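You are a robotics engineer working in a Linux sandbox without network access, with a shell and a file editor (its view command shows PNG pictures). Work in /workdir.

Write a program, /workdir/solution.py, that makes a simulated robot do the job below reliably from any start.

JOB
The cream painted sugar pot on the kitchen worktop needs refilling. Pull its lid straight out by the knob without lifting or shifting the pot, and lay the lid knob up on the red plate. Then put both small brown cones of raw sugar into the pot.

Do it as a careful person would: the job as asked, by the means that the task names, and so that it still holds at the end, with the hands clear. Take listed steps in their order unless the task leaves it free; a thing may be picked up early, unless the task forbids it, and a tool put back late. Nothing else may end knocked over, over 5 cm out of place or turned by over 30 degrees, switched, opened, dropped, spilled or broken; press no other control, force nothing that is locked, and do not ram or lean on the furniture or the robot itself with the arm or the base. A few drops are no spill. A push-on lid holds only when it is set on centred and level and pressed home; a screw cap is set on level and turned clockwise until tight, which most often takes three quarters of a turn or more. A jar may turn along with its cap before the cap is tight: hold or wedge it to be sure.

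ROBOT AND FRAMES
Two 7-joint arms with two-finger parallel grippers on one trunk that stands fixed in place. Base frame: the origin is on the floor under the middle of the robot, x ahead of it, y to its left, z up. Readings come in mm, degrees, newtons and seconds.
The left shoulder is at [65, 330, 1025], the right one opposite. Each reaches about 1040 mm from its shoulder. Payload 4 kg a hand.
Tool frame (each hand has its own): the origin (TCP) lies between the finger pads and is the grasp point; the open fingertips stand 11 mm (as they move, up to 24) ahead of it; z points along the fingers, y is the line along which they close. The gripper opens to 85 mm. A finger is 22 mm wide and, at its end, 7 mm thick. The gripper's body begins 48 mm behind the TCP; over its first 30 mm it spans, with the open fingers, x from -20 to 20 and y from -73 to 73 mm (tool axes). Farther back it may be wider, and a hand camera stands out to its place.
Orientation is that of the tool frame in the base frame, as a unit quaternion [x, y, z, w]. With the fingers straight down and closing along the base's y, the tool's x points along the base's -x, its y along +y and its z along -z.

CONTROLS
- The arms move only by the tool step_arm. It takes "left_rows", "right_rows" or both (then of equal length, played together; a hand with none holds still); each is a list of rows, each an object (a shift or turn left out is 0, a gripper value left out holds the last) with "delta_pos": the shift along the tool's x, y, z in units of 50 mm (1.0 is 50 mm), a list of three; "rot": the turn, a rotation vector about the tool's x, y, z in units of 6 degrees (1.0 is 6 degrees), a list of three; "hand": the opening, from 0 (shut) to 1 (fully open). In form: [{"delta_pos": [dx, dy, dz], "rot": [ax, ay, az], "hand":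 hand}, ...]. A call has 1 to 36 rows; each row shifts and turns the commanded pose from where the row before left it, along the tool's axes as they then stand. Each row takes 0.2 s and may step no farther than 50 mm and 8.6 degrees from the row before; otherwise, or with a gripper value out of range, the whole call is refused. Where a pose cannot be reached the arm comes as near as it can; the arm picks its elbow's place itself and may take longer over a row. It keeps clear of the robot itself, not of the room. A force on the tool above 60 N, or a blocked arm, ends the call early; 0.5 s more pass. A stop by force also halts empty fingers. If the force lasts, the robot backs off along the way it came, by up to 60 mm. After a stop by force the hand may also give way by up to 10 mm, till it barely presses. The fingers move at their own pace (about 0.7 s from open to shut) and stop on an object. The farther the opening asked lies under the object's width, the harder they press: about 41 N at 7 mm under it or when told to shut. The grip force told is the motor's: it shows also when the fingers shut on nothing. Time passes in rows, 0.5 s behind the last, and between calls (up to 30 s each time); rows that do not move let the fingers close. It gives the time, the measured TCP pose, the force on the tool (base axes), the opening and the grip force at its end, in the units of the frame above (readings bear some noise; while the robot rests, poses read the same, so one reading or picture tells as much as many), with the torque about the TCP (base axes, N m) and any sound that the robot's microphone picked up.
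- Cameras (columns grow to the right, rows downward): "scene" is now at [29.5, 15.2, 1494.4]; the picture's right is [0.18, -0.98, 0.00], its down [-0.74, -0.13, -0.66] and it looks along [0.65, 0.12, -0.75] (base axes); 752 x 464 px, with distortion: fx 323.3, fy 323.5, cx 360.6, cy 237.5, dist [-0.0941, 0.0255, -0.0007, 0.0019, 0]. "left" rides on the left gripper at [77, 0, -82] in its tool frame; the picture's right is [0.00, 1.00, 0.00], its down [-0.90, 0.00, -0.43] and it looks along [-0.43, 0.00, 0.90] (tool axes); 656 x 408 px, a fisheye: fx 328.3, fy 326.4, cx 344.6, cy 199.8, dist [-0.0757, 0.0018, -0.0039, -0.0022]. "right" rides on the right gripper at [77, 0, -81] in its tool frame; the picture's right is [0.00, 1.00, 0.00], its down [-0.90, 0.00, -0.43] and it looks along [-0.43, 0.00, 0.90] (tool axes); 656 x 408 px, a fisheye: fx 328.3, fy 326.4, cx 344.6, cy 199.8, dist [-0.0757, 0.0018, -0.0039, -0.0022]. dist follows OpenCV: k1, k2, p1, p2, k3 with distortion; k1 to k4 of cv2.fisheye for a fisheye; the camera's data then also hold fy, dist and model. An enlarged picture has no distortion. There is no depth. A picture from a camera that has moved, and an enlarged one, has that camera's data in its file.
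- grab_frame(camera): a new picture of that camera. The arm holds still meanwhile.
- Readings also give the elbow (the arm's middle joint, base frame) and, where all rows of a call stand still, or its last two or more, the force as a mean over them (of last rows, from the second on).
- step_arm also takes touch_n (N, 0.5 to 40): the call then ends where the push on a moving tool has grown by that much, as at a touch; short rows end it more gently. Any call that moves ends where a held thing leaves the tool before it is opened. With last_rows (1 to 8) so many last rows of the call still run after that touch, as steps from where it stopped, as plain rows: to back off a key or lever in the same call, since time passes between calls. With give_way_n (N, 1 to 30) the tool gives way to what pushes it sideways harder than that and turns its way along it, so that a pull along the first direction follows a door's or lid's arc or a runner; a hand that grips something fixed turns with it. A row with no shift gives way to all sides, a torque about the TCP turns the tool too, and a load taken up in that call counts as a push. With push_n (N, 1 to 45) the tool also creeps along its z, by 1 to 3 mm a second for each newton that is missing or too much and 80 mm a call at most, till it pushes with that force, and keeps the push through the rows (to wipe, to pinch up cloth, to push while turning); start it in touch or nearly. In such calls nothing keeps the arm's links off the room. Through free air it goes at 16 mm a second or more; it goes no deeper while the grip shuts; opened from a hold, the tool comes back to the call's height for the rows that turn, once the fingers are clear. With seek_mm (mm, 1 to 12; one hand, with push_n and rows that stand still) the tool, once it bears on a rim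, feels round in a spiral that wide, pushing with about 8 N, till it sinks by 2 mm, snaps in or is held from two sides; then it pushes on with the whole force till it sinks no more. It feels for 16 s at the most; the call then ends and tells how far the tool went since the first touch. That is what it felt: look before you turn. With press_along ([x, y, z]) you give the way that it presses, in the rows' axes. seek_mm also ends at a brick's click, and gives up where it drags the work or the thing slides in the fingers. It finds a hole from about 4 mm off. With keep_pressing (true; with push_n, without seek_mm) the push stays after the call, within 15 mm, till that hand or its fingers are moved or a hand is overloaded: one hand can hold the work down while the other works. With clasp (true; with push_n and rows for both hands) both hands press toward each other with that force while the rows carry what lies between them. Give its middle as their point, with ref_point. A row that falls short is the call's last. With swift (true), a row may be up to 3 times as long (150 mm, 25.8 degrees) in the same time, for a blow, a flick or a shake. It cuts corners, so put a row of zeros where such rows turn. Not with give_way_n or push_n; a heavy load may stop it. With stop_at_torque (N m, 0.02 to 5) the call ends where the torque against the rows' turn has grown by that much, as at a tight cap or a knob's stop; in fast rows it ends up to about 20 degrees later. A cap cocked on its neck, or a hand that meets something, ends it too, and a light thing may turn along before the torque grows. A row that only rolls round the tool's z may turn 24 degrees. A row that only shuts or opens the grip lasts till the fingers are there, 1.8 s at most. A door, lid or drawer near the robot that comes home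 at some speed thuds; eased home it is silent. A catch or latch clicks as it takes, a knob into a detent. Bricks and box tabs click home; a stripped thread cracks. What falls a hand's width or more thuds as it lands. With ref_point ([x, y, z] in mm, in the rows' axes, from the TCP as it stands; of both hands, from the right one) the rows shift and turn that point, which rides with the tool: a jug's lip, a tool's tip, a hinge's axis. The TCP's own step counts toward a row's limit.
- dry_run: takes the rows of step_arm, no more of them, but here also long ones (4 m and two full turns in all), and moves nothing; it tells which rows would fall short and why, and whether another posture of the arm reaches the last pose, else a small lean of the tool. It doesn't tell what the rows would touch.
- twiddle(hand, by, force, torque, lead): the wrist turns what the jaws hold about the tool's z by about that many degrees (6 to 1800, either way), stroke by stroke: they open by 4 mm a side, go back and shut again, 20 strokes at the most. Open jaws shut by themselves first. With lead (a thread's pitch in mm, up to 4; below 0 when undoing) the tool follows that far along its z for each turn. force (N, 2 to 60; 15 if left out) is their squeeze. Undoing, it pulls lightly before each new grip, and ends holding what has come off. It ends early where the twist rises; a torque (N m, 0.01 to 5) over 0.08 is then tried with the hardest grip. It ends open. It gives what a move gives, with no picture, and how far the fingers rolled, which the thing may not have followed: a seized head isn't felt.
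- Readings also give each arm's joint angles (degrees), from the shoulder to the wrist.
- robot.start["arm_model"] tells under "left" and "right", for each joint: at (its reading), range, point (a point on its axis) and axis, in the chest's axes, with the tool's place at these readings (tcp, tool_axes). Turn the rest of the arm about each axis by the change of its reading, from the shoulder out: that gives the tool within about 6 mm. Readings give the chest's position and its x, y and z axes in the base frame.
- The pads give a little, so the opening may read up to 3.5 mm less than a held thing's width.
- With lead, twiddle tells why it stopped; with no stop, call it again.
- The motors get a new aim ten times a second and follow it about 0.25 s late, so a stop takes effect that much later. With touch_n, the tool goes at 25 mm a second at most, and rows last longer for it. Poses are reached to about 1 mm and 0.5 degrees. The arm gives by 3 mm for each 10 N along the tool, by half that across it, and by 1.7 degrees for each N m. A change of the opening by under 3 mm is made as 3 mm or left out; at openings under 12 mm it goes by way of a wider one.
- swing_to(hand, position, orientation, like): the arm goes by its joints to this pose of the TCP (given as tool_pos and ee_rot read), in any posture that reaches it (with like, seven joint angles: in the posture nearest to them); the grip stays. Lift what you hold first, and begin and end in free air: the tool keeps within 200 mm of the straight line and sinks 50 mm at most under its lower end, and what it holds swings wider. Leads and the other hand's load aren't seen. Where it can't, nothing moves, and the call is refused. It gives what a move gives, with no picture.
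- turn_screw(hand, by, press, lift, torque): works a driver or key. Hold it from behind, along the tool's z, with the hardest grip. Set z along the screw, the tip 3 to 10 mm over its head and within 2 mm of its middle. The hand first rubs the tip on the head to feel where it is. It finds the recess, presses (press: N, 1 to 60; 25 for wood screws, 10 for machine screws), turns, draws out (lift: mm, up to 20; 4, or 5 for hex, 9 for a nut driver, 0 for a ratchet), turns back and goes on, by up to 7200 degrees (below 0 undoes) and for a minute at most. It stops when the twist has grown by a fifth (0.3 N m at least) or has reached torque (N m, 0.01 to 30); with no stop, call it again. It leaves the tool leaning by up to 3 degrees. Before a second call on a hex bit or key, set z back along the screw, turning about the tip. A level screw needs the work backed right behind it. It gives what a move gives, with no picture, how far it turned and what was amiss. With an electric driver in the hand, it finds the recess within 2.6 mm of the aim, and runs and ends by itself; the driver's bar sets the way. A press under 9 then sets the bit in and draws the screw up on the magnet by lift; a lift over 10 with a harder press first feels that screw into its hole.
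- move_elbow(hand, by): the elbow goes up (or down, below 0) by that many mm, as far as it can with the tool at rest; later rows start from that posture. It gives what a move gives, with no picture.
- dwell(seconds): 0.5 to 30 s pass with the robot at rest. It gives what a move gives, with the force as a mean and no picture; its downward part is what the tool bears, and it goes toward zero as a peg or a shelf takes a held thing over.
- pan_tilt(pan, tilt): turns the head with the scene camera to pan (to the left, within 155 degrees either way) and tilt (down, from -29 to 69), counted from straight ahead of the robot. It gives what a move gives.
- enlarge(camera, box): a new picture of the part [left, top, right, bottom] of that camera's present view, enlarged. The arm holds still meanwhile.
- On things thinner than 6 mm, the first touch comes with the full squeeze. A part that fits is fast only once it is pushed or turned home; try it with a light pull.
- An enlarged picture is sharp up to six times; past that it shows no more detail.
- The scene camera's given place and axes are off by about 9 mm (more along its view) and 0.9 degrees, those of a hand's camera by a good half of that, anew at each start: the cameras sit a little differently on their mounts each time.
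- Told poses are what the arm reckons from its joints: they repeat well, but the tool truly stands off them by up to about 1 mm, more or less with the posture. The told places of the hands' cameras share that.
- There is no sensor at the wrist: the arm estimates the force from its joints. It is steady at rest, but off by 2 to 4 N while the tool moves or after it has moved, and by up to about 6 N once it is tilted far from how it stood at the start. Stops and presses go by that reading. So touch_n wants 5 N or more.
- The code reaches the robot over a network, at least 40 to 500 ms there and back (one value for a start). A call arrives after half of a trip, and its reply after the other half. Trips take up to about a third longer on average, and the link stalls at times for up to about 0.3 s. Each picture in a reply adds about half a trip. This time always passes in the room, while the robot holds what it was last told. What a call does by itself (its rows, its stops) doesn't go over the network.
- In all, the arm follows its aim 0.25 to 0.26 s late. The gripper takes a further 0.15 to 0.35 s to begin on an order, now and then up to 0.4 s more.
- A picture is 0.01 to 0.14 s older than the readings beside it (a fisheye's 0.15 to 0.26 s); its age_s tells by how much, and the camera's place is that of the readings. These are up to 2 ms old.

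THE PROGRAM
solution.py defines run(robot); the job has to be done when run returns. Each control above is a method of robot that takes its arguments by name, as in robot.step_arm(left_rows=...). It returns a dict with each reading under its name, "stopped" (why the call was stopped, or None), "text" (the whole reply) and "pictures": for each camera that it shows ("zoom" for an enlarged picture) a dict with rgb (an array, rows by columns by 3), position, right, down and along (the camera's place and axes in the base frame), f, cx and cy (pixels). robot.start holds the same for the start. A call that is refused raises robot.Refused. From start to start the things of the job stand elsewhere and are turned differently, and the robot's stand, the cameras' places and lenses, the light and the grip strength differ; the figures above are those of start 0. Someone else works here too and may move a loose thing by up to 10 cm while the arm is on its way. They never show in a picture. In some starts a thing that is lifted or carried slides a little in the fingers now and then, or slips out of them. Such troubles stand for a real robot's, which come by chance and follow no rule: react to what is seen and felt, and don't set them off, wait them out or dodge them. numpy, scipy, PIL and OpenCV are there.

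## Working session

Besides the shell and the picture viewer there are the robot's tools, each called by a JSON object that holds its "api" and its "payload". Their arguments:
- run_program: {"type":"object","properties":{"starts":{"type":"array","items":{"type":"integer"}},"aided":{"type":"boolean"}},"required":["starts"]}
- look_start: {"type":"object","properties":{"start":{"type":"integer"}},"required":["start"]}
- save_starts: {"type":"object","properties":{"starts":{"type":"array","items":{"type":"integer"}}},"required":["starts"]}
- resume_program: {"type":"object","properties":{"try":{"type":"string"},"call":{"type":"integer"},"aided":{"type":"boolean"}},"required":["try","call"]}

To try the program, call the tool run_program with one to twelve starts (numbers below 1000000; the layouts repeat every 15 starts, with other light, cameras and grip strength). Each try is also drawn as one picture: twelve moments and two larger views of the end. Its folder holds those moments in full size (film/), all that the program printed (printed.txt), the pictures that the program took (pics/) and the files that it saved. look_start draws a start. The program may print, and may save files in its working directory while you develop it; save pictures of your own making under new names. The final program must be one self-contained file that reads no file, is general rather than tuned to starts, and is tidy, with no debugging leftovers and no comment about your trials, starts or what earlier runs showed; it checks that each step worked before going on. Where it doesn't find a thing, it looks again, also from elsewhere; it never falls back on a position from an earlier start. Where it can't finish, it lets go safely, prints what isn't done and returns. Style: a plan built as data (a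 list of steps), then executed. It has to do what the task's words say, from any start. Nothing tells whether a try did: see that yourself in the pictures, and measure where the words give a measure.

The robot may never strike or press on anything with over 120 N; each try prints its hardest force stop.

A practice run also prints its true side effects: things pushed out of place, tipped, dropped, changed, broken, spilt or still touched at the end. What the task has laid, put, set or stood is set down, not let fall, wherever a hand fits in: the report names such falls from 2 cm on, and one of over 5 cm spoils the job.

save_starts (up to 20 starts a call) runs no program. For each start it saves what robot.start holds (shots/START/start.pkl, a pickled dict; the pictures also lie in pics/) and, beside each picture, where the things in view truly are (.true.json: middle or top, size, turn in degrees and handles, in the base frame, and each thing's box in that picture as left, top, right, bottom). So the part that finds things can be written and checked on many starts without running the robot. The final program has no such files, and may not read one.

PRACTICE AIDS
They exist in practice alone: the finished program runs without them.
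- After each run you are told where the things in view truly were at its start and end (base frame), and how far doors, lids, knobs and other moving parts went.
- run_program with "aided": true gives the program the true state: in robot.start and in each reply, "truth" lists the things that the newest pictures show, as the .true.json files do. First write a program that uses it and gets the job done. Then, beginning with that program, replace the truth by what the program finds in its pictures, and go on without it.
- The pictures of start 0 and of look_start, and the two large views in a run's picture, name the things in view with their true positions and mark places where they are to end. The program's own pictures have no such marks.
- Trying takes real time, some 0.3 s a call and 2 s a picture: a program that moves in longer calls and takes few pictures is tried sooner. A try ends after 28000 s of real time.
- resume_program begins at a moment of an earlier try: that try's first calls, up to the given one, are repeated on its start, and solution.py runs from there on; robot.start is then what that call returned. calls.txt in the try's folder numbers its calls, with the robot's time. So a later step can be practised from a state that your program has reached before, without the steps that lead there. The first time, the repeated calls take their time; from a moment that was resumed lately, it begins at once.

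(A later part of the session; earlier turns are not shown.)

{"api": "run_program", "payload": {"starts": [1000,1001,1002,1003,1004,1005,1006,1007,1008,1009,1010,1011], "aided": false}}

```text
start 1000: the program ran to its end; ended at 139 s after 94 calls; force stops 0; side effects: none; picture: runs/035_start1000/film.png
truly, at the start (base frame, mm): sugar pot lid middle [875.0, 400.0, 1022.0], turned -53.0 degrees; stall plate middle [788.0, 207.0, 918.0], turned -138.0 degrees; small cone of raw sugar middle [516.0, 424.0, 928.0], turned 141.0 degrees; painted sugar pot middle [875.0, 400.0, 956.0], turned -53.0 degrees; small cone of raw sugar middle [666.0, 354.0, 928.0], turned 103.0 degrees; back right burner knob middle [335.0, 463.0, 845.0], turned to -0.0 degrees (shut 0.0, open 160.0); front right burner knob middle [265.0, 534.0, 845.0], turned to 0.0 degrees (shut 0.0, open 160.0); tub lid middle [686.0, 615.0, 1066.0], turned -135.0 degrees; back middle burner knob middle [190.0, 608.0, 845.0], turned to 0.0 degrees (shut 0.0, open 160.0); storage tub middle [686.0, 615.0, 985.0], turned -135.0 degrees
truly, at the end (base frame, mm): sugar pot lid middle [789.0, 208.0, 936.0], turned -69.0 degrees; stall plate middle [788.0, 207.0, 918.0], turned -138.0 degrees; small cone of raw sugar middle [885.0, 382.0, 938.0], turned 38.0 degrees; painted sugar pot middle [875.0, 400.0, 956.0], turned -53.0 degrees; small cone of raw sugar middle [862.0, 412.0, 928.0], turned 62.0 degrees; tub lid middle [686.0, 615.0, 1066.0], turned -135.0 degrees; storage tub middle [686.0, 615.0, 985.0], turned -135.0 degrees; jar of mayonnaise middle [375.0, -502.0, 845.0], turned -115.0 degrees; back right burner knob middle [335.0, 463.0, 845.0], turned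 to -0.0 degrees (shut 0.0, open 160.0); hand gel bottle middle [849.0, 565.0, 1020.0], turned -45.0 degrees
truly, parts that move: back right burner knob turns from 0 (shut) to 160 (open) degrees: -0 at the start, -0 to -0 on the way, -0 at the end; front right burner knob turns from 0 (shut) to 160 (open) degrees: 0 at the start, 0 to 0 on the way, 0 at the end; back middle burner knob turns from 0 (shut) to 160 (open) degrees: 0 at the start, 0 to 0 on the way, 0 at the end; hand gel pump slides from 0 (shut) to 14 (open) mm: -0 at the start, -0 to -0 on the way, -0 at the end
put the first cone into the pot: the cone has moved
Done: the lid lies on the plate and both cones are in the pot.

start 1001: the program ran to its end; ended at 122 s after 92 calls; force stops 0; side effects: none; picture: runs/035_start1001/film.png
truly, at the start (base frame, mm): sugar pot lid middle [753.0, 445.0, 1022.0], turned 47.0 degrees; stall plate middle [786.0, 246.0, 918.0], turned -135.0 degrees; small cone of raw sugar middle [650.0, 407.0, 928.0], turned 60.0 degrees; painted sugar pot middle [753.0, 445.0, 956.0], turned 47.0 degrees; small cone of raw sugar middle [611.0, 528.0, 928.0], turned -44.0 degrees; back right burner knob middle [300.0, 498.0, 845.0], turned to -0.0 degrees (shut 0.0, open 160.0); front right burner knob middle [229.0, 569.0, 845.0], turned to 0.0 degrees (shut 0.0, open 160.0); tub lid middle [666.0, 635.0, 1066.0], turned -135.0 degrees
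truly, at the end (base frame, mm): sugar pot lid middle [786.0, 247.0, 936.0], turned 30.0 degrees; stall plate middle [786.0, 246.0, 918.0], turned -135.0 degrees; small cone of raw sugar middle [739.0, 452.0, 932.0], turned 59.0 degrees; painted sugar pot middle [753.0, 445.0, 956.0], turned 47.0 degrees; small cone of raw sugar middle [767.0, 436.0, 934.0], turned -102.0 degrees; tub lid middle [666.0, 635.0, 1066.0], turned -135.0 degrees; jar of mayonnaise middle [340.0, -467.0, 845.0], turned -115.0 degrees; storage tub middle [666.0, 635.0, 985.0], turned -135.0 degrees; hand gel pump middle [817.0, 574.0, 1172.0], slid to -0.0 (shut 0.0, open 14.0); back right burner knob middle [300.0, 498.0, 845.0], turned to -0.0 degrees (shut 0.0, open 160.0)
truly, parts that move: back right burner knob turns from 0 (shut) to 160 (open) degrees: -0 at the start, -0 to -0 on the way, -0 at the end; front right burner knob turns from 0 (shut) to 160 (open) degrees: 0 at the start, 0 to 0 on the way, 0 at the end; hand gel pump slides from 0 (shut) to 14 (open) mm: -0 at the start, -0 to -0 on the way, -0 at the end
put the first cone into the pot: the cone has moved
Done: the lid lies on the plate and both cones are in the pot.

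start 1002: the program ran to its end; ended at 132 s after 79 calls; force stops 0; side effects: none; picture: runs/035_start1002/film.png
truly, at the start (base frame, mm): sugar pot lid middle [775.0, 393.0, 1022.0], turned -135.0 degrees; stall plate middle [735.0, 197.0, 918.0], turned -48.0 degrees; small cone of raw sugar middle [583.0, 449.0, 928.0], turned 146.0 degrees; painted sugar pot middle [775.0, 393.0, 956.0], turned -135.0 degrees; small cone of raw sugar middle [551.0, 313.0, 928.0], turned -180.0 degrees; back right burner knob middle [300.0, 498.0, 845.0], turned to -0.0 degrees (shut 0.0, open 160.0); tub lid middle [648.0, 605.0, 1066.0], turned -135.0 degrees; front right burner knob middle [229.0, 569.0, 845.0], turned to 0.0 degrees (shut 0.0, open 160.0); storage tub middle [648.0, 605.0, 985.0], turned -135.0 degrees
truly, at the end (base frame, mm): sugar pot lid middle [736.0, 196.0, 936.0], turned -151.0 degrees; stall plate middle [735.0, 197.0, 918.0], turned -48.0 degrees; small cone of raw sugar middle [759.0, 390.0, 933.0], turned 141.0 degrees; painted sugar pot middle [775.0, 393.0, 956.0], turned -135.0 degrees; small cone of raw sugar middle [793.0, 404.0, 939.0], turned 171.0 degrees; tub lid middle [648.0, 605.0, 1066.0], turned -135.0 degrees; jar of mayonnaise middle [339.0, -467.0, 845.0], turned -115.0 degrees; storage tub middle [648.0, 605.0, 985.0], turned -135.0 degrees; back right burner knob middle [300.0, 498.0, 845.0], turned to -0.0 degrees (shut 0.0, open 160.0)
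truly, parts that move: back right burner knob turns from 0 (shut) to 160 (open) degrees: -0 at the start, -0 to -0 on the way, -0 at the end; front right burner knob turns from 0 (shut) to 160 (open) degrees: 0 at the start, 0 to 0 on the way, 0 at the end; hand gel pump slides from 0 (shut) to 14 (open) mm: -0 at the start, -0 to -0 on the way, -0 at the end
Done: the lid lies on the plate and both cones are in the pot.

start 1003: the program ran to its end; ended at 140 s after 93 calls; force stops 0; side effects: none; picture: runs/035_start1003/film.png
truly, at the start (base frame, mm): sugar pot lid middle [801.0, 480.0, 1022.0], turned 147.0 degrees; stall plate middle [803.0, 252.0, 918.0], turned -135.0 degrees; small cone of raw sugar middle [478.0, 441.0, 928.0], turned 24.0 degrees; painted sugar pot middle [801.0, 480.0, 956.0], turned 147.0 degrees; small cone of raw sugar middle [560.0, 420.0, 928.0], turned 6.0 degrees; back right burner knob middle [300.0, 498.0, 845.0], turned to -0.0 degrees (shut 0.0, open 160.0); front right burner knob middle [229.0, 569.0, 845.0], turned to 0.0 degrees (shut 0.0, open 160.0); back middle burner knob middle [155.0, 643.0, 845.0], turned to 0.0 degrees (shut 0.0, open 160.0); tub lid middle [683.0, 641.0, 1066.0], turned -135.0 degrees
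truly, at the end (base frame, mm): sugar pot lid middle [803.0, 252.0, 936.0], turned 130.0 degrees; stall plate middle [803.0, 252.0, 918.0], turned -135.0 degrees; small cone of raw sugar middle [794.0, 460.0, 938.0], turned -22.0 degrees; painted sugar pot middle [801.0, 480.0, 956.0], turned 147.0 degrees; small cone of raw sugar middle [801.0, 496.0, 928.0], turned 85.0 degrees; tub lid middle [683.0, 641.0, 1066.0], turned -135.0 degrees; jar of mayonnaise middle [339.0, -467.0, 845.0], turned -115.0 degrees; storage tub middle [683.0, 641.0, 985.0], turned -135.0 degrees; back right burner knob middle [300.0, 498.0, 845.0], turned to -0.0 degrees (shut 0.0, open 160.0); hand gel bottle middle [846.0, 591.0, 1020.0], turned -45.0 degrees
truly, parts that move: back right burner knob turns from 0 (shut) to 160 (open) degrees: -0 at the start, -0 to -0 on the way, -0 at the end; front right burner knob turns from 0 (shut) to 160 (open) degrees: 0 at the start, 0 to 0 on the way, 0 at the end; back middle burner knob turns from 0 (shut) to 160 (open) degrees: 0 at the start, 0 to 0 on the way, 0 at the end; hand gel pump slides from 0 (shut) to 14 (open) mm: -0 at the start, -0 to -0 on the way, -0 at the end
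put the first cone into the pot: the cone has moved
Done: the lid lies on the plate and both cones are in the pot.

start 1004: the program ran to its end; ended at 116 s after 92 calls; force stops 0; side effects: none; picture: runs/035_start1004/film.png
truly, at the start (base frame, mm): sugar pot lid middle [733.0, 351.0, 1022.0], turned -135.0 degrees; stall plate middle [725.0, 174.0, 918.0], turned -135.0 degrees; small cone of raw sugar middle [593.0, 271.0, 928.0], turned 78.0 degrees; painted sugar pot middle [733.0, 351.0, 956.0], turned -135.0 degrees; small cone of raw sugar middle [614.0, 382.0, 928.0], turned -79.0 degrees; back right burner knob middle [265.0, 463.0, 845.0], turned to -0.0 degrees (shut 0.0, open 160.0); tub lid middle [605.0, 563.0, 1066.0], turned -135.0 degrees; front right burner knob middle [194.0, 534.0, 845.0], turned to 0.0 degrees (shut 0.0, open 160.0)
truly, at the end (base frame, mm): sugar pot lid middle [725.0, 175.0, 936.0], turned -150.0 degrees; stall plate middle [726.0, 174.0, 918.0], turned -135.0 degrees; small cone of raw sugar middle [722.0, 362.0, 933.0], turned -26.0 degrees; painted sugar pot middle [733.0, 351.0, 956.0], turned -135.0 degrees; small cone of raw sugar middle [748.0, 343.0, 934.0], turned -79.0 degrees; tub lid middle [605.0, 563.0, 1066.0], turned -135.0 degrees; storage tub middle [605.0, 563.0, 985.0], turned -135.0 degrees; jar of mayonnaise middle [304.0, -502.0, 845.0], turned -115.0 degrees; back right burner knob middle [265.0, 463.0, 845.0], turned to -0.0 degrees (shut 0.0, open 160.0); hand gel bottle middle [768.0, 513.0, 1020.0], turned -45.0 degrees
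truly, parts that move: back right burner knob turns from 0 (shut) to 160 (open) degrees: -0 at the start, -0 to -0 on the way, -0 at the end; front right burner knob turns from 0 (shut) to 160 (open) degrees: 0 at the start, 0 to 0 on the way, 0 at the end; hand gel pump slides from 0 (shut) to 14 (open) mm: -0 at the start, -0 to -0 on the way, -0 at the end
put the first cone into the pot: the cone has moved
Done: the lid lies on the plate and both cones are in the pot.

start 1005: the program ran to its end; ended at 130 s after 79 calls; force stops 0; side effects: none; picture: runs/035_start1005/film.png
truly, at the start (base frame, mm): sugar pot lid middle [744.0, 433.0, 1022.0], turned 115.0 degrees; stall plate middle [773.0, 221.0, 918.0], turned -135.0 degrees; small cone of raw sugar middle [678.0, 337.0, 928.0], turned -68.0 degrees; painted sugar pot middle [744.0, 433.0, 956.0], turned 115.0 degrees; small cone of raw sugar middle [515.0, 285.0, 928.0], turned 165.0 degrees; back right burner knob middle [265.0, 463.0, 845.0], turned to -0.0 degrees (shut 0.0, open 160.0); front right burner knob middle [194.0, 534.0, 845.0], turned to 0.0 degrees (shut 0.0, open 160.0); tub lid middle [653.0, 610.0, 1066.0], turned -135.0 degrees; storage tub middle [653.0, 610.0, 985.0], turned -135.0 degrees; back middle burner knob middle [120.0, 608.0, 845.0], turned to 0.0 degrees (shut 0.0, open 160.0)
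truly, at the end (base frame, mm): sugar pot lid middle [771.0, 221.0, 936.0], turned 98.0 degrees; stall plate middle [773.0, 221.0, 918.0], turned -135.0 degrees; small cone of raw sugar middle [729.0, 430.0, 932.0], turned -73.0 degrees; painted sugar pot middle [744.0, 433.0, 956.0], turned 115.0 degrees; small cone of raw sugar middle [761.0, 434.0, 934.0], turned -165.0 degrees; storage tub middle [653.0, 610.0, 985.0], turned -135.0 degrees; hand gel pump middle [804.0, 550.0, 1172.0], slid to -0.0 (shut 0.0, open 14.0); jar of mayonnaise middle [304.0, -502.0, 845.0], turned -115.0 degrees; back right burner knob middle [265.0, 463.0, 845.0], turned to -0.0 degrees (shut 0.0, open 160.0)
truly, parts that move: back right burner knob turns from 0 (shut) to 160 (open) degrees: -0 at the start, -0 to -0 on the way, -0 at the end; front right burner knob turns from 0 (shut) to 160 (open) degrees: 0 at the start, 0 to 0 on the way, 0 at the end; back middle burner knob turns from 0 (shut) to 160 (open) degrees: 0 at the start, 0 to 0 on the way, 0 at the end; hand gel pump slides from 0 (shut) to 14 (open) mm: -0 at the start, -0 to -0 on the way, -0 at the end
Done: the lid lies on the plate and both cones are in the pot.

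start 1006: the program ran to its end; ended at 120 s after 92 calls; force stops 0; side effects: none; picture: runs/035_start1006/film.png
truly, at the start (base frame, mm): sugar pot lid middle [220.0, 779.0, 1022.0], turned -90.0 degrees; stall plate middle [341.0, 586.0, 918.0], turned -113.0 degrees; small cone of raw sugar middle [185.0, 642.0, 928.0], turned 144.0 degrees; painted sugar pot middle [220.0, 779.0, 956.0], turned -90.0 degrees; small cone of raw sugar middle [53.0, 584.0, 928.0], turned -48.0 degrees; jar of mayonnaise middle [520.0, -190.0, 845.0], turned -70.0 degrees
truly, at the end (base frame, mm): sugar pot lid middle [341.0, 585.0, 936.0], turned -148.0 degrees; stall plate middle [341.0, 586.0, 918.0], turned -113.0 degrees; small cone of raw sugar middle [222.0, 764.0, 932.0], turned 141.0 degrees; painted sugar pot middle [220.0, 779.0, 956.0], turned -90.0 degrees; small cone of raw sugar middle [220.0, 796.0, 934.0], turned 1.0 degrees; jar of mayonnaise middle [520.0, -190.0, 845.0], turned -70.0 degrees; hand gel bottle middle [130.0, 919.0, 1020.0], turned 0.0 degrees; storage tub middle [-20.0, 839.0, 985.0], turned -90.0 degrees
truly, parts that move: hand gel pump slides from 0 (shut) to 14 (open) mm: -0 at the start, -0 to -0 on the way, -0 at the end; back right burner knob turns from 0 (shut) to 160 (open) degrees: -0 at the start, -0 to -0 on the way, -0 at the end; front right burner knob turns from 0 (shut) to 160 (open) degrees: 0 at the start, 0 to 0 on the way, 0 at the end
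put the first cone into the pot: the cone has moved
Done: the lid lies on the plate and both cones are in the pot.

start 1007: the program ran to its end; ended at 189 s after 112 calls; force stops 0; side effects: none; picture: runs/035_start1007/film.png
truly, at the start (base frame, mm): sugar pot lid middle [732.0, 351.0, 1022.0], turned -135.0 degrees; stall plate middle [725.0, 174.0, 918.0], turned -135.0 degrees; small cone of raw sugar middle [409.0, 374.0, 928.0], turned -138.0 degrees; painted sugar pot middle [732.0, 351.0, 956.0], turned -135.0 degrees; small cone of raw sugar middle [590.0, 369.0, 928.0], turned 37.0 degrees; tub lid middle [605.0, 563.0, 1066.0], turned -135.0 degrees; storage tub middle [605.0, 563.0, 985.0], turned -135.0 degrees; back right burner knob middle [265.0, 463.0, 845.0], turned to -0.0 degrees (shut 0.0, open 160.0); hand gel pump middle [756.0, 502.0, 1172.0], slid to -0.0 (shut 0.0, open 14.0); front right burner knob middle [194.0, 534.0, 845.0], turned to 0.0 degrees (shut 0.0, open 160.0); hand gel bottle middle [768.0, 514.0, 1020.0], turned -45.0 degrees
truly, at the end (base frame, mm): sugar pot lid middle [725.0, 174.0, 936.0], turned -151.0 degrees; stall plate middle [726.0, 174.0, 918.0], turned -135.0 degrees; small cone of raw sugar middle [742.0, 350.0, 968.0], turned -132.0 degrees; painted sugar pot middle [732.0, 351.0, 956.0], turned -135.0 degrees; small cone of raw sugar middle [735.0, 350.0, 932.0], turned 32.0 degrees; tub lid middle [605.0, 563.0, 1066.0], turned -135.0 degrees; storage tub middle [605.0, 563.0, 985.0], turned -135.0 degrees; jar of mayonnaise middle [304.0, -502.0, 845.0], turned -115.0 degrees; back right burner knob middle [265.0, 463.0, 845.0], turned to -0.0 degrees (shut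 0.0, open 160.0); hand gel bottle middle [768.0, 514.0, 1020.0], turned -45.0 degrees
truly, parts that move: back right burner knob turns from 0 (shut) to 160 (open) degrees: -0 at the start, -0 to -0 on the way, -0 at the end; hand gel pump slides from 0 (shut) to 14 (open) mm: -0 at the start, -0 to -0 on the way, -0 at the end; front right burner knob turns from 0 (shut) to 160 (open) degrees: 0 at the start, 0 to 0 on the way, 0 at the end; back middle burner knob turns from 0 (shut) to 160 (open) degrees: 0 at the start, 0 to 0 on the way, 0 at the end
put the first cone into the pot: the cone has moved
put the second cone into the pot: it slipped out of the fingers
Done: the lid lies on the plate and both cones are in the pot.

start 1008: the program ran to its end; ended at 146 s after 96 calls; force stops 0; side effects: none; picture: runs/035_start1008/film.png
truly, at the start (base frame, mm): sugar pot lid middle [738.0, 420.0, 1022.0], turned -114.0 degrees; stall plate middle [775.0, 168.0, 918.0], turned -148.0 degrees; small cone of raw sugar middle [572.0, 289.0, 928.0], turned -102.0 degrees; painted sugar pot middle [738.0, 420.0, 956.0], turned -114.0 degrees; small cone of raw sugar middle [479.0, 424.0, 928.0], turned -61.0 degrees; tub lid middle [622.0, 580.0, 1066.0], turned -135.0 degrees; back right burner knob middle [265.0, 463.0, 845.0], turned to -0.0 degrees (shut 0.0, open 160.0); storage tub middle [622.0, 580.0, 985.0], turned -135.0 degrees; front right burner knob middle [194.0, 534.0, 845.0], turned to 0.0 degrees (shut 0.0, open 160.0); hand gel pump middle [774.0, 519.0, 1172.0], slid to -0.0 (shut 0.0, open 14.0)
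truly, at the end (base frame, mm): sugar pot lid middle [775.0, 169.0, 936.0], turned -134.0 degrees; stall plate middle [775.0, 168.0, 918.0], turned -148.0 degrees; small cone of raw sugar middle [724.0, 417.0, 932.0], turned -86.0 degrees; painted sugar pot middle [738.0, 420.0, 956.0], turned -114.0 degrees; small cone of raw sugar middle [753.0, 428.0, 935.0], turned -87.0 degrees; tub lid middle [622.0, 580.0, 1066.0], turned -135.0 degrees; storage tub middle [622.0, 580.0, 985.0], turned -135.0 degrees; jar of mayonnaise middle [304.0, -502.0, 845.0], turned -115.0 degrees; hand gel bottle middle [785.0, 530.0, 1020.0], turned -45.0 degrees; back right burner knob middle [265.0, 463.0, 845.0], turned to -0.0 degrees (shut 0.0, open 160.0)
truly, parts that move: back right burner knob turns from 0 (shut) to 160 (open) degrees: -0 at the start, -0 to -0 on the way, -0 at the end; front right burner knob turns from 0 (shut) to 160 (open) degrees: 0 at the start, 0 to 0 on the way, 0 at the end; hand gel pump slides from 0 (shut) to 14 (open) mm: -0 at the start, -0 to -0 on the way, -0 at the end; back middle burner knob turns from 0 (shut) to 160 (open) degrees: 0 at the start, 0 to 0 on the way, 0 at the end
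put the first cone into the pot: the cone has moved
Done: the lid lies on the plate and both cones are in the pot.

start 1009: the program ran to its end; ended at 127 s after 92 calls; force stops 0; side effects: none; picture: runs/035_start1009/film.png
truly, at the start (base frame, mm): sugar pot lid middle [768.0, 386.0, 1022.0], turned -135.0 degrees; stall plate middle [761.0, 209.0, 918.0], turned -135.0 degrees; small cone of raw sugar middle [614.0, 306.0, 928.0], turned -139.0 degrees; painted sugar pot middle [768.0, 386.0, 956.0], turned -135.0 degrees; small cone of raw sugar middle [557.0, 395.0, 928.0], turned -171.0 degrees; tub lid middle [641.0, 598.0, 1066.0], turned -135.0 degrees; back right burner knob middle [300.0, 498.0, 845.0], turned to -0.0 degrees (shut 0.0, open 160.0); storage tub middle [641.0, 598.0, 985.0], turned -135.0 degrees; front right burner knob middle [229.0, 569.0, 845.0], turned to 0.0 degrees (shut 0.0, open 160.0); hand gel pump middle [792.0, 538.0, 1172.0], slid to -0.0 (shut 0.0, open 14.0)
truly, at the end (base frame, mm): sugar pot lid middle [761.0, 209.0, 936.0], turned -148.0 degrees; stall plate middle [761.0, 209.0, 918.0], turned -135.0 degrees; small cone of raw sugar middle [754.0, 379.0, 933.0], turned -136.0 degrees; painted sugar pot middle [768.0, 386.0, 956.0], turned -135.0 degrees; small cone of raw sugar middle [780.0, 398.0, 934.0], turned 125.0 degrees; tub lid middle [641.0, 598.0, 1066.0], turned -135.0 degrees; storage tub middle [641.0, 598.0, 985.0], turned -135.0 degrees; jar of mayonnaise middle [340.0, -467.0, 845.0], turned -115.0 degrees; back right burner knob middle [300.0, 498.0, 845.0], turned to -0.0 degrees (shut 0.0, open 160.0); hand gel bottle middle [803.0, 549.0, 1020.0], turned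 -45.0 degrees
truly, parts that move: back right burner knob turns from 0 (shut) to 160 (open) degrees: -0 at the start, -0 to -0 on the way, -0 at the end; front right burner knob turns from 0 (shut) to 160 (open) degrees: 0 at the start, 0 to 0 on the way, 0 at the end; hand gel pump slides from 0 (shut) to 14 (open) mm: -0 at the start, -0 to -0 on the way, -0 at the end
put the first cone into the pot: the cone has moved
Done: the lid lies on the plate and both cones are in the pot.

start 1010: the program ran to its end; ended at 158 s after 114 calls; force stops 0; side effects: none; picture: runs/035_start1010/film.png
truly, at the start (base frame, mm): sugar pot lid middle [711.0, 405.0, 1022.0], turned -65.0 degrees; stall plate middle [778.0, 188.0, 918.0], turned -124.0 degrees; small cone of raw sugar middle [531.0, 272.0, 928.0], turned -44.0 degrees; painted sugar pot middle [711.0, 405.0, 956.0], turned -65.0 degrees; small cone of raw sugar middle [388.0, 428.0, 928.0], turned 164.0 degrees; back right burner knob middle [265.0, 463.0, 845.0], turned to -0.0 degrees (shut 0.0, open 160.0); tub lid middle [653.0, 611.0, 1066.0], turned -135.0 degrees; front right burner knob middle [194.0, 534.0, 845.0], turned to 0.0 degrees (shut 0.0, open 160.0); storage tub middle [653.0, 611.0, 985.0], turned -135.0 degrees
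truly, at the end (base frame, mm): sugar pot lid middle [779.0, 189.0, 936.0], turned -83.0 degrees; stall plate middle [779.0, 188.0, 918.0], turned -124.0 degrees; small cone of raw sugar middle [717.0, 409.0, 932.0], turned 9.0 degrees; painted sugar pot middle [711.0, 405.0, 956.0], turned -65.0 degrees; small cone of raw sugar middle [733.0, 405.0, 967.0], turned 158.0 degrees; tub lid middle [653.0, 611.0, 1066.0], turned -135.0 degrees; jar of mayonnaise middle [304.0, -502.0, 845.0], turned -115.0 degrees; storage tub middle [653.0, 611.0, 985.0], turned -135.0 degrees; back right burner knob middle [265.0, 463.0, 845.0], turned to -0.0 degrees (shut 0.0, open 160.0)
truly, parts that move: back right burner knob turns from 0 (shut) to 160 (open) degrees: -0 at the start, -0 to -0 on the way, -0 at the end; front right burner knob turns from 0 (shut) to 160 (open) degrees: 0 at the start, 0 to 0 on the way, 0 at the end; hand gel pump slides from 0 (shut) to 14 (open) mm: -0 at the start, -0 to -0 on the way, -0 at the end; back middle burner knob turns from 0 (shut) to 160 (open) degrees: 0 at the start, 0 to 0 on the way, 0 at the end; oven knob turns from 0 (shut) to 210 (open) degrees: -0 at the start, -0 to -0 on the way, -0 at the end
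put the first cone into the pot: it slipped out of the fingers
put the first cone into the pot: the cone has moved
Done: the lid lies on the plate and both cones are in the pot.

start 1011: the program ran to its end; ended at 110 s after 79 calls; force stops 0; side effects: none; picture: runs/035_start1011/film.png
truly, at the start (base frame, mm): sugar pot lid middle [816.0, 364.0, 1022.0], turned -135.0 degrees; stall plate middle [809.0, 187.0, 918.0], turned -135.0 degrees; small cone of raw sugar middle [563.0, 387.0, 928.0], turned -45.0 degrees; painted sugar pot middle [816.0, 364.0, 956.0], turned -135.0 degrees; small cone of raw sugar middle [717.0, 385.0, 928.0], turned 124.0 degrees; back right burner knob middle [335.0, 463.0, 845.0], turned to -0.0 degrees (shut 0.0, open 160.0); front right burner knob middle [265.0, 534.0, 845.0], turned to 0.0 degrees (shut 0.0, open 160.0); tub lid middle [689.0, 576.0, 1066.0], turned -135.0 degrees; back middle burner knob middle [190.0, 608.0, 845.0], turned to 0.0 degrees (shut 0.0, open 160.0); storage tub middle [689.0, 576.0, 985.0], turned -135.0 degrees
truly, at the end (base frame, mm): sugar pot lid middle [807.0, 188.0, 936.0], turned -148.0 degrees; stall plate middle [809.0, 187.0, 918.0], turned -135.0 degrees; small cone of raw sugar middle [797.0, 372.0, 938.0], turned -106.0 degrees; painted sugar pot middle [816.0, 364.0, 956.0], turned -135.0 degrees; small cone of raw sugar middle [822.0, 349.0, 928.0], turned 165.0 degrees; tub lid middle [689.0, 576.0, 1066.0], turned -135.0 degrees; hand gel pump middle [840.0, 515.0, 1172.0], slid to -0.0 (shut 0.0, open 14.0); storage tub middle [689.0, 576.0, 985.0], turned -135.0 degrees; back right burner knob middle [335.0, 463.0, 845.0], turned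 to -0.0 degrees (shut 0.0, open 160.0); hand gel bottle middle [851.0, 526.0, 1020.0], turned -45.0 degrees; jar of mayonnaise middle [375.0, -502.0, 845.0], turned -115.0 degrees
truly, parts that move: back right burner knob turns from 0 (shut) to 160 (open) degrees: -0 at the start, -0 to -0 on the way, -0 at the end; front right burner knob turns from 0 (shut) to 160 (open) degrees: 0 at the start, 0 to 0 on the way, 0 at the end; back middle burner knob turns from 0 (shut) to 160 (open) degrees: 0 at the start, 0 to 0 on the way, 0 at the end; hand gel pump slides from 0 (shut) to 14 (open) mm: -0 at the start, -0 to -0 on the way, -0 at the end
Done: the lid lies on the plate and both cones are in the pot.
```

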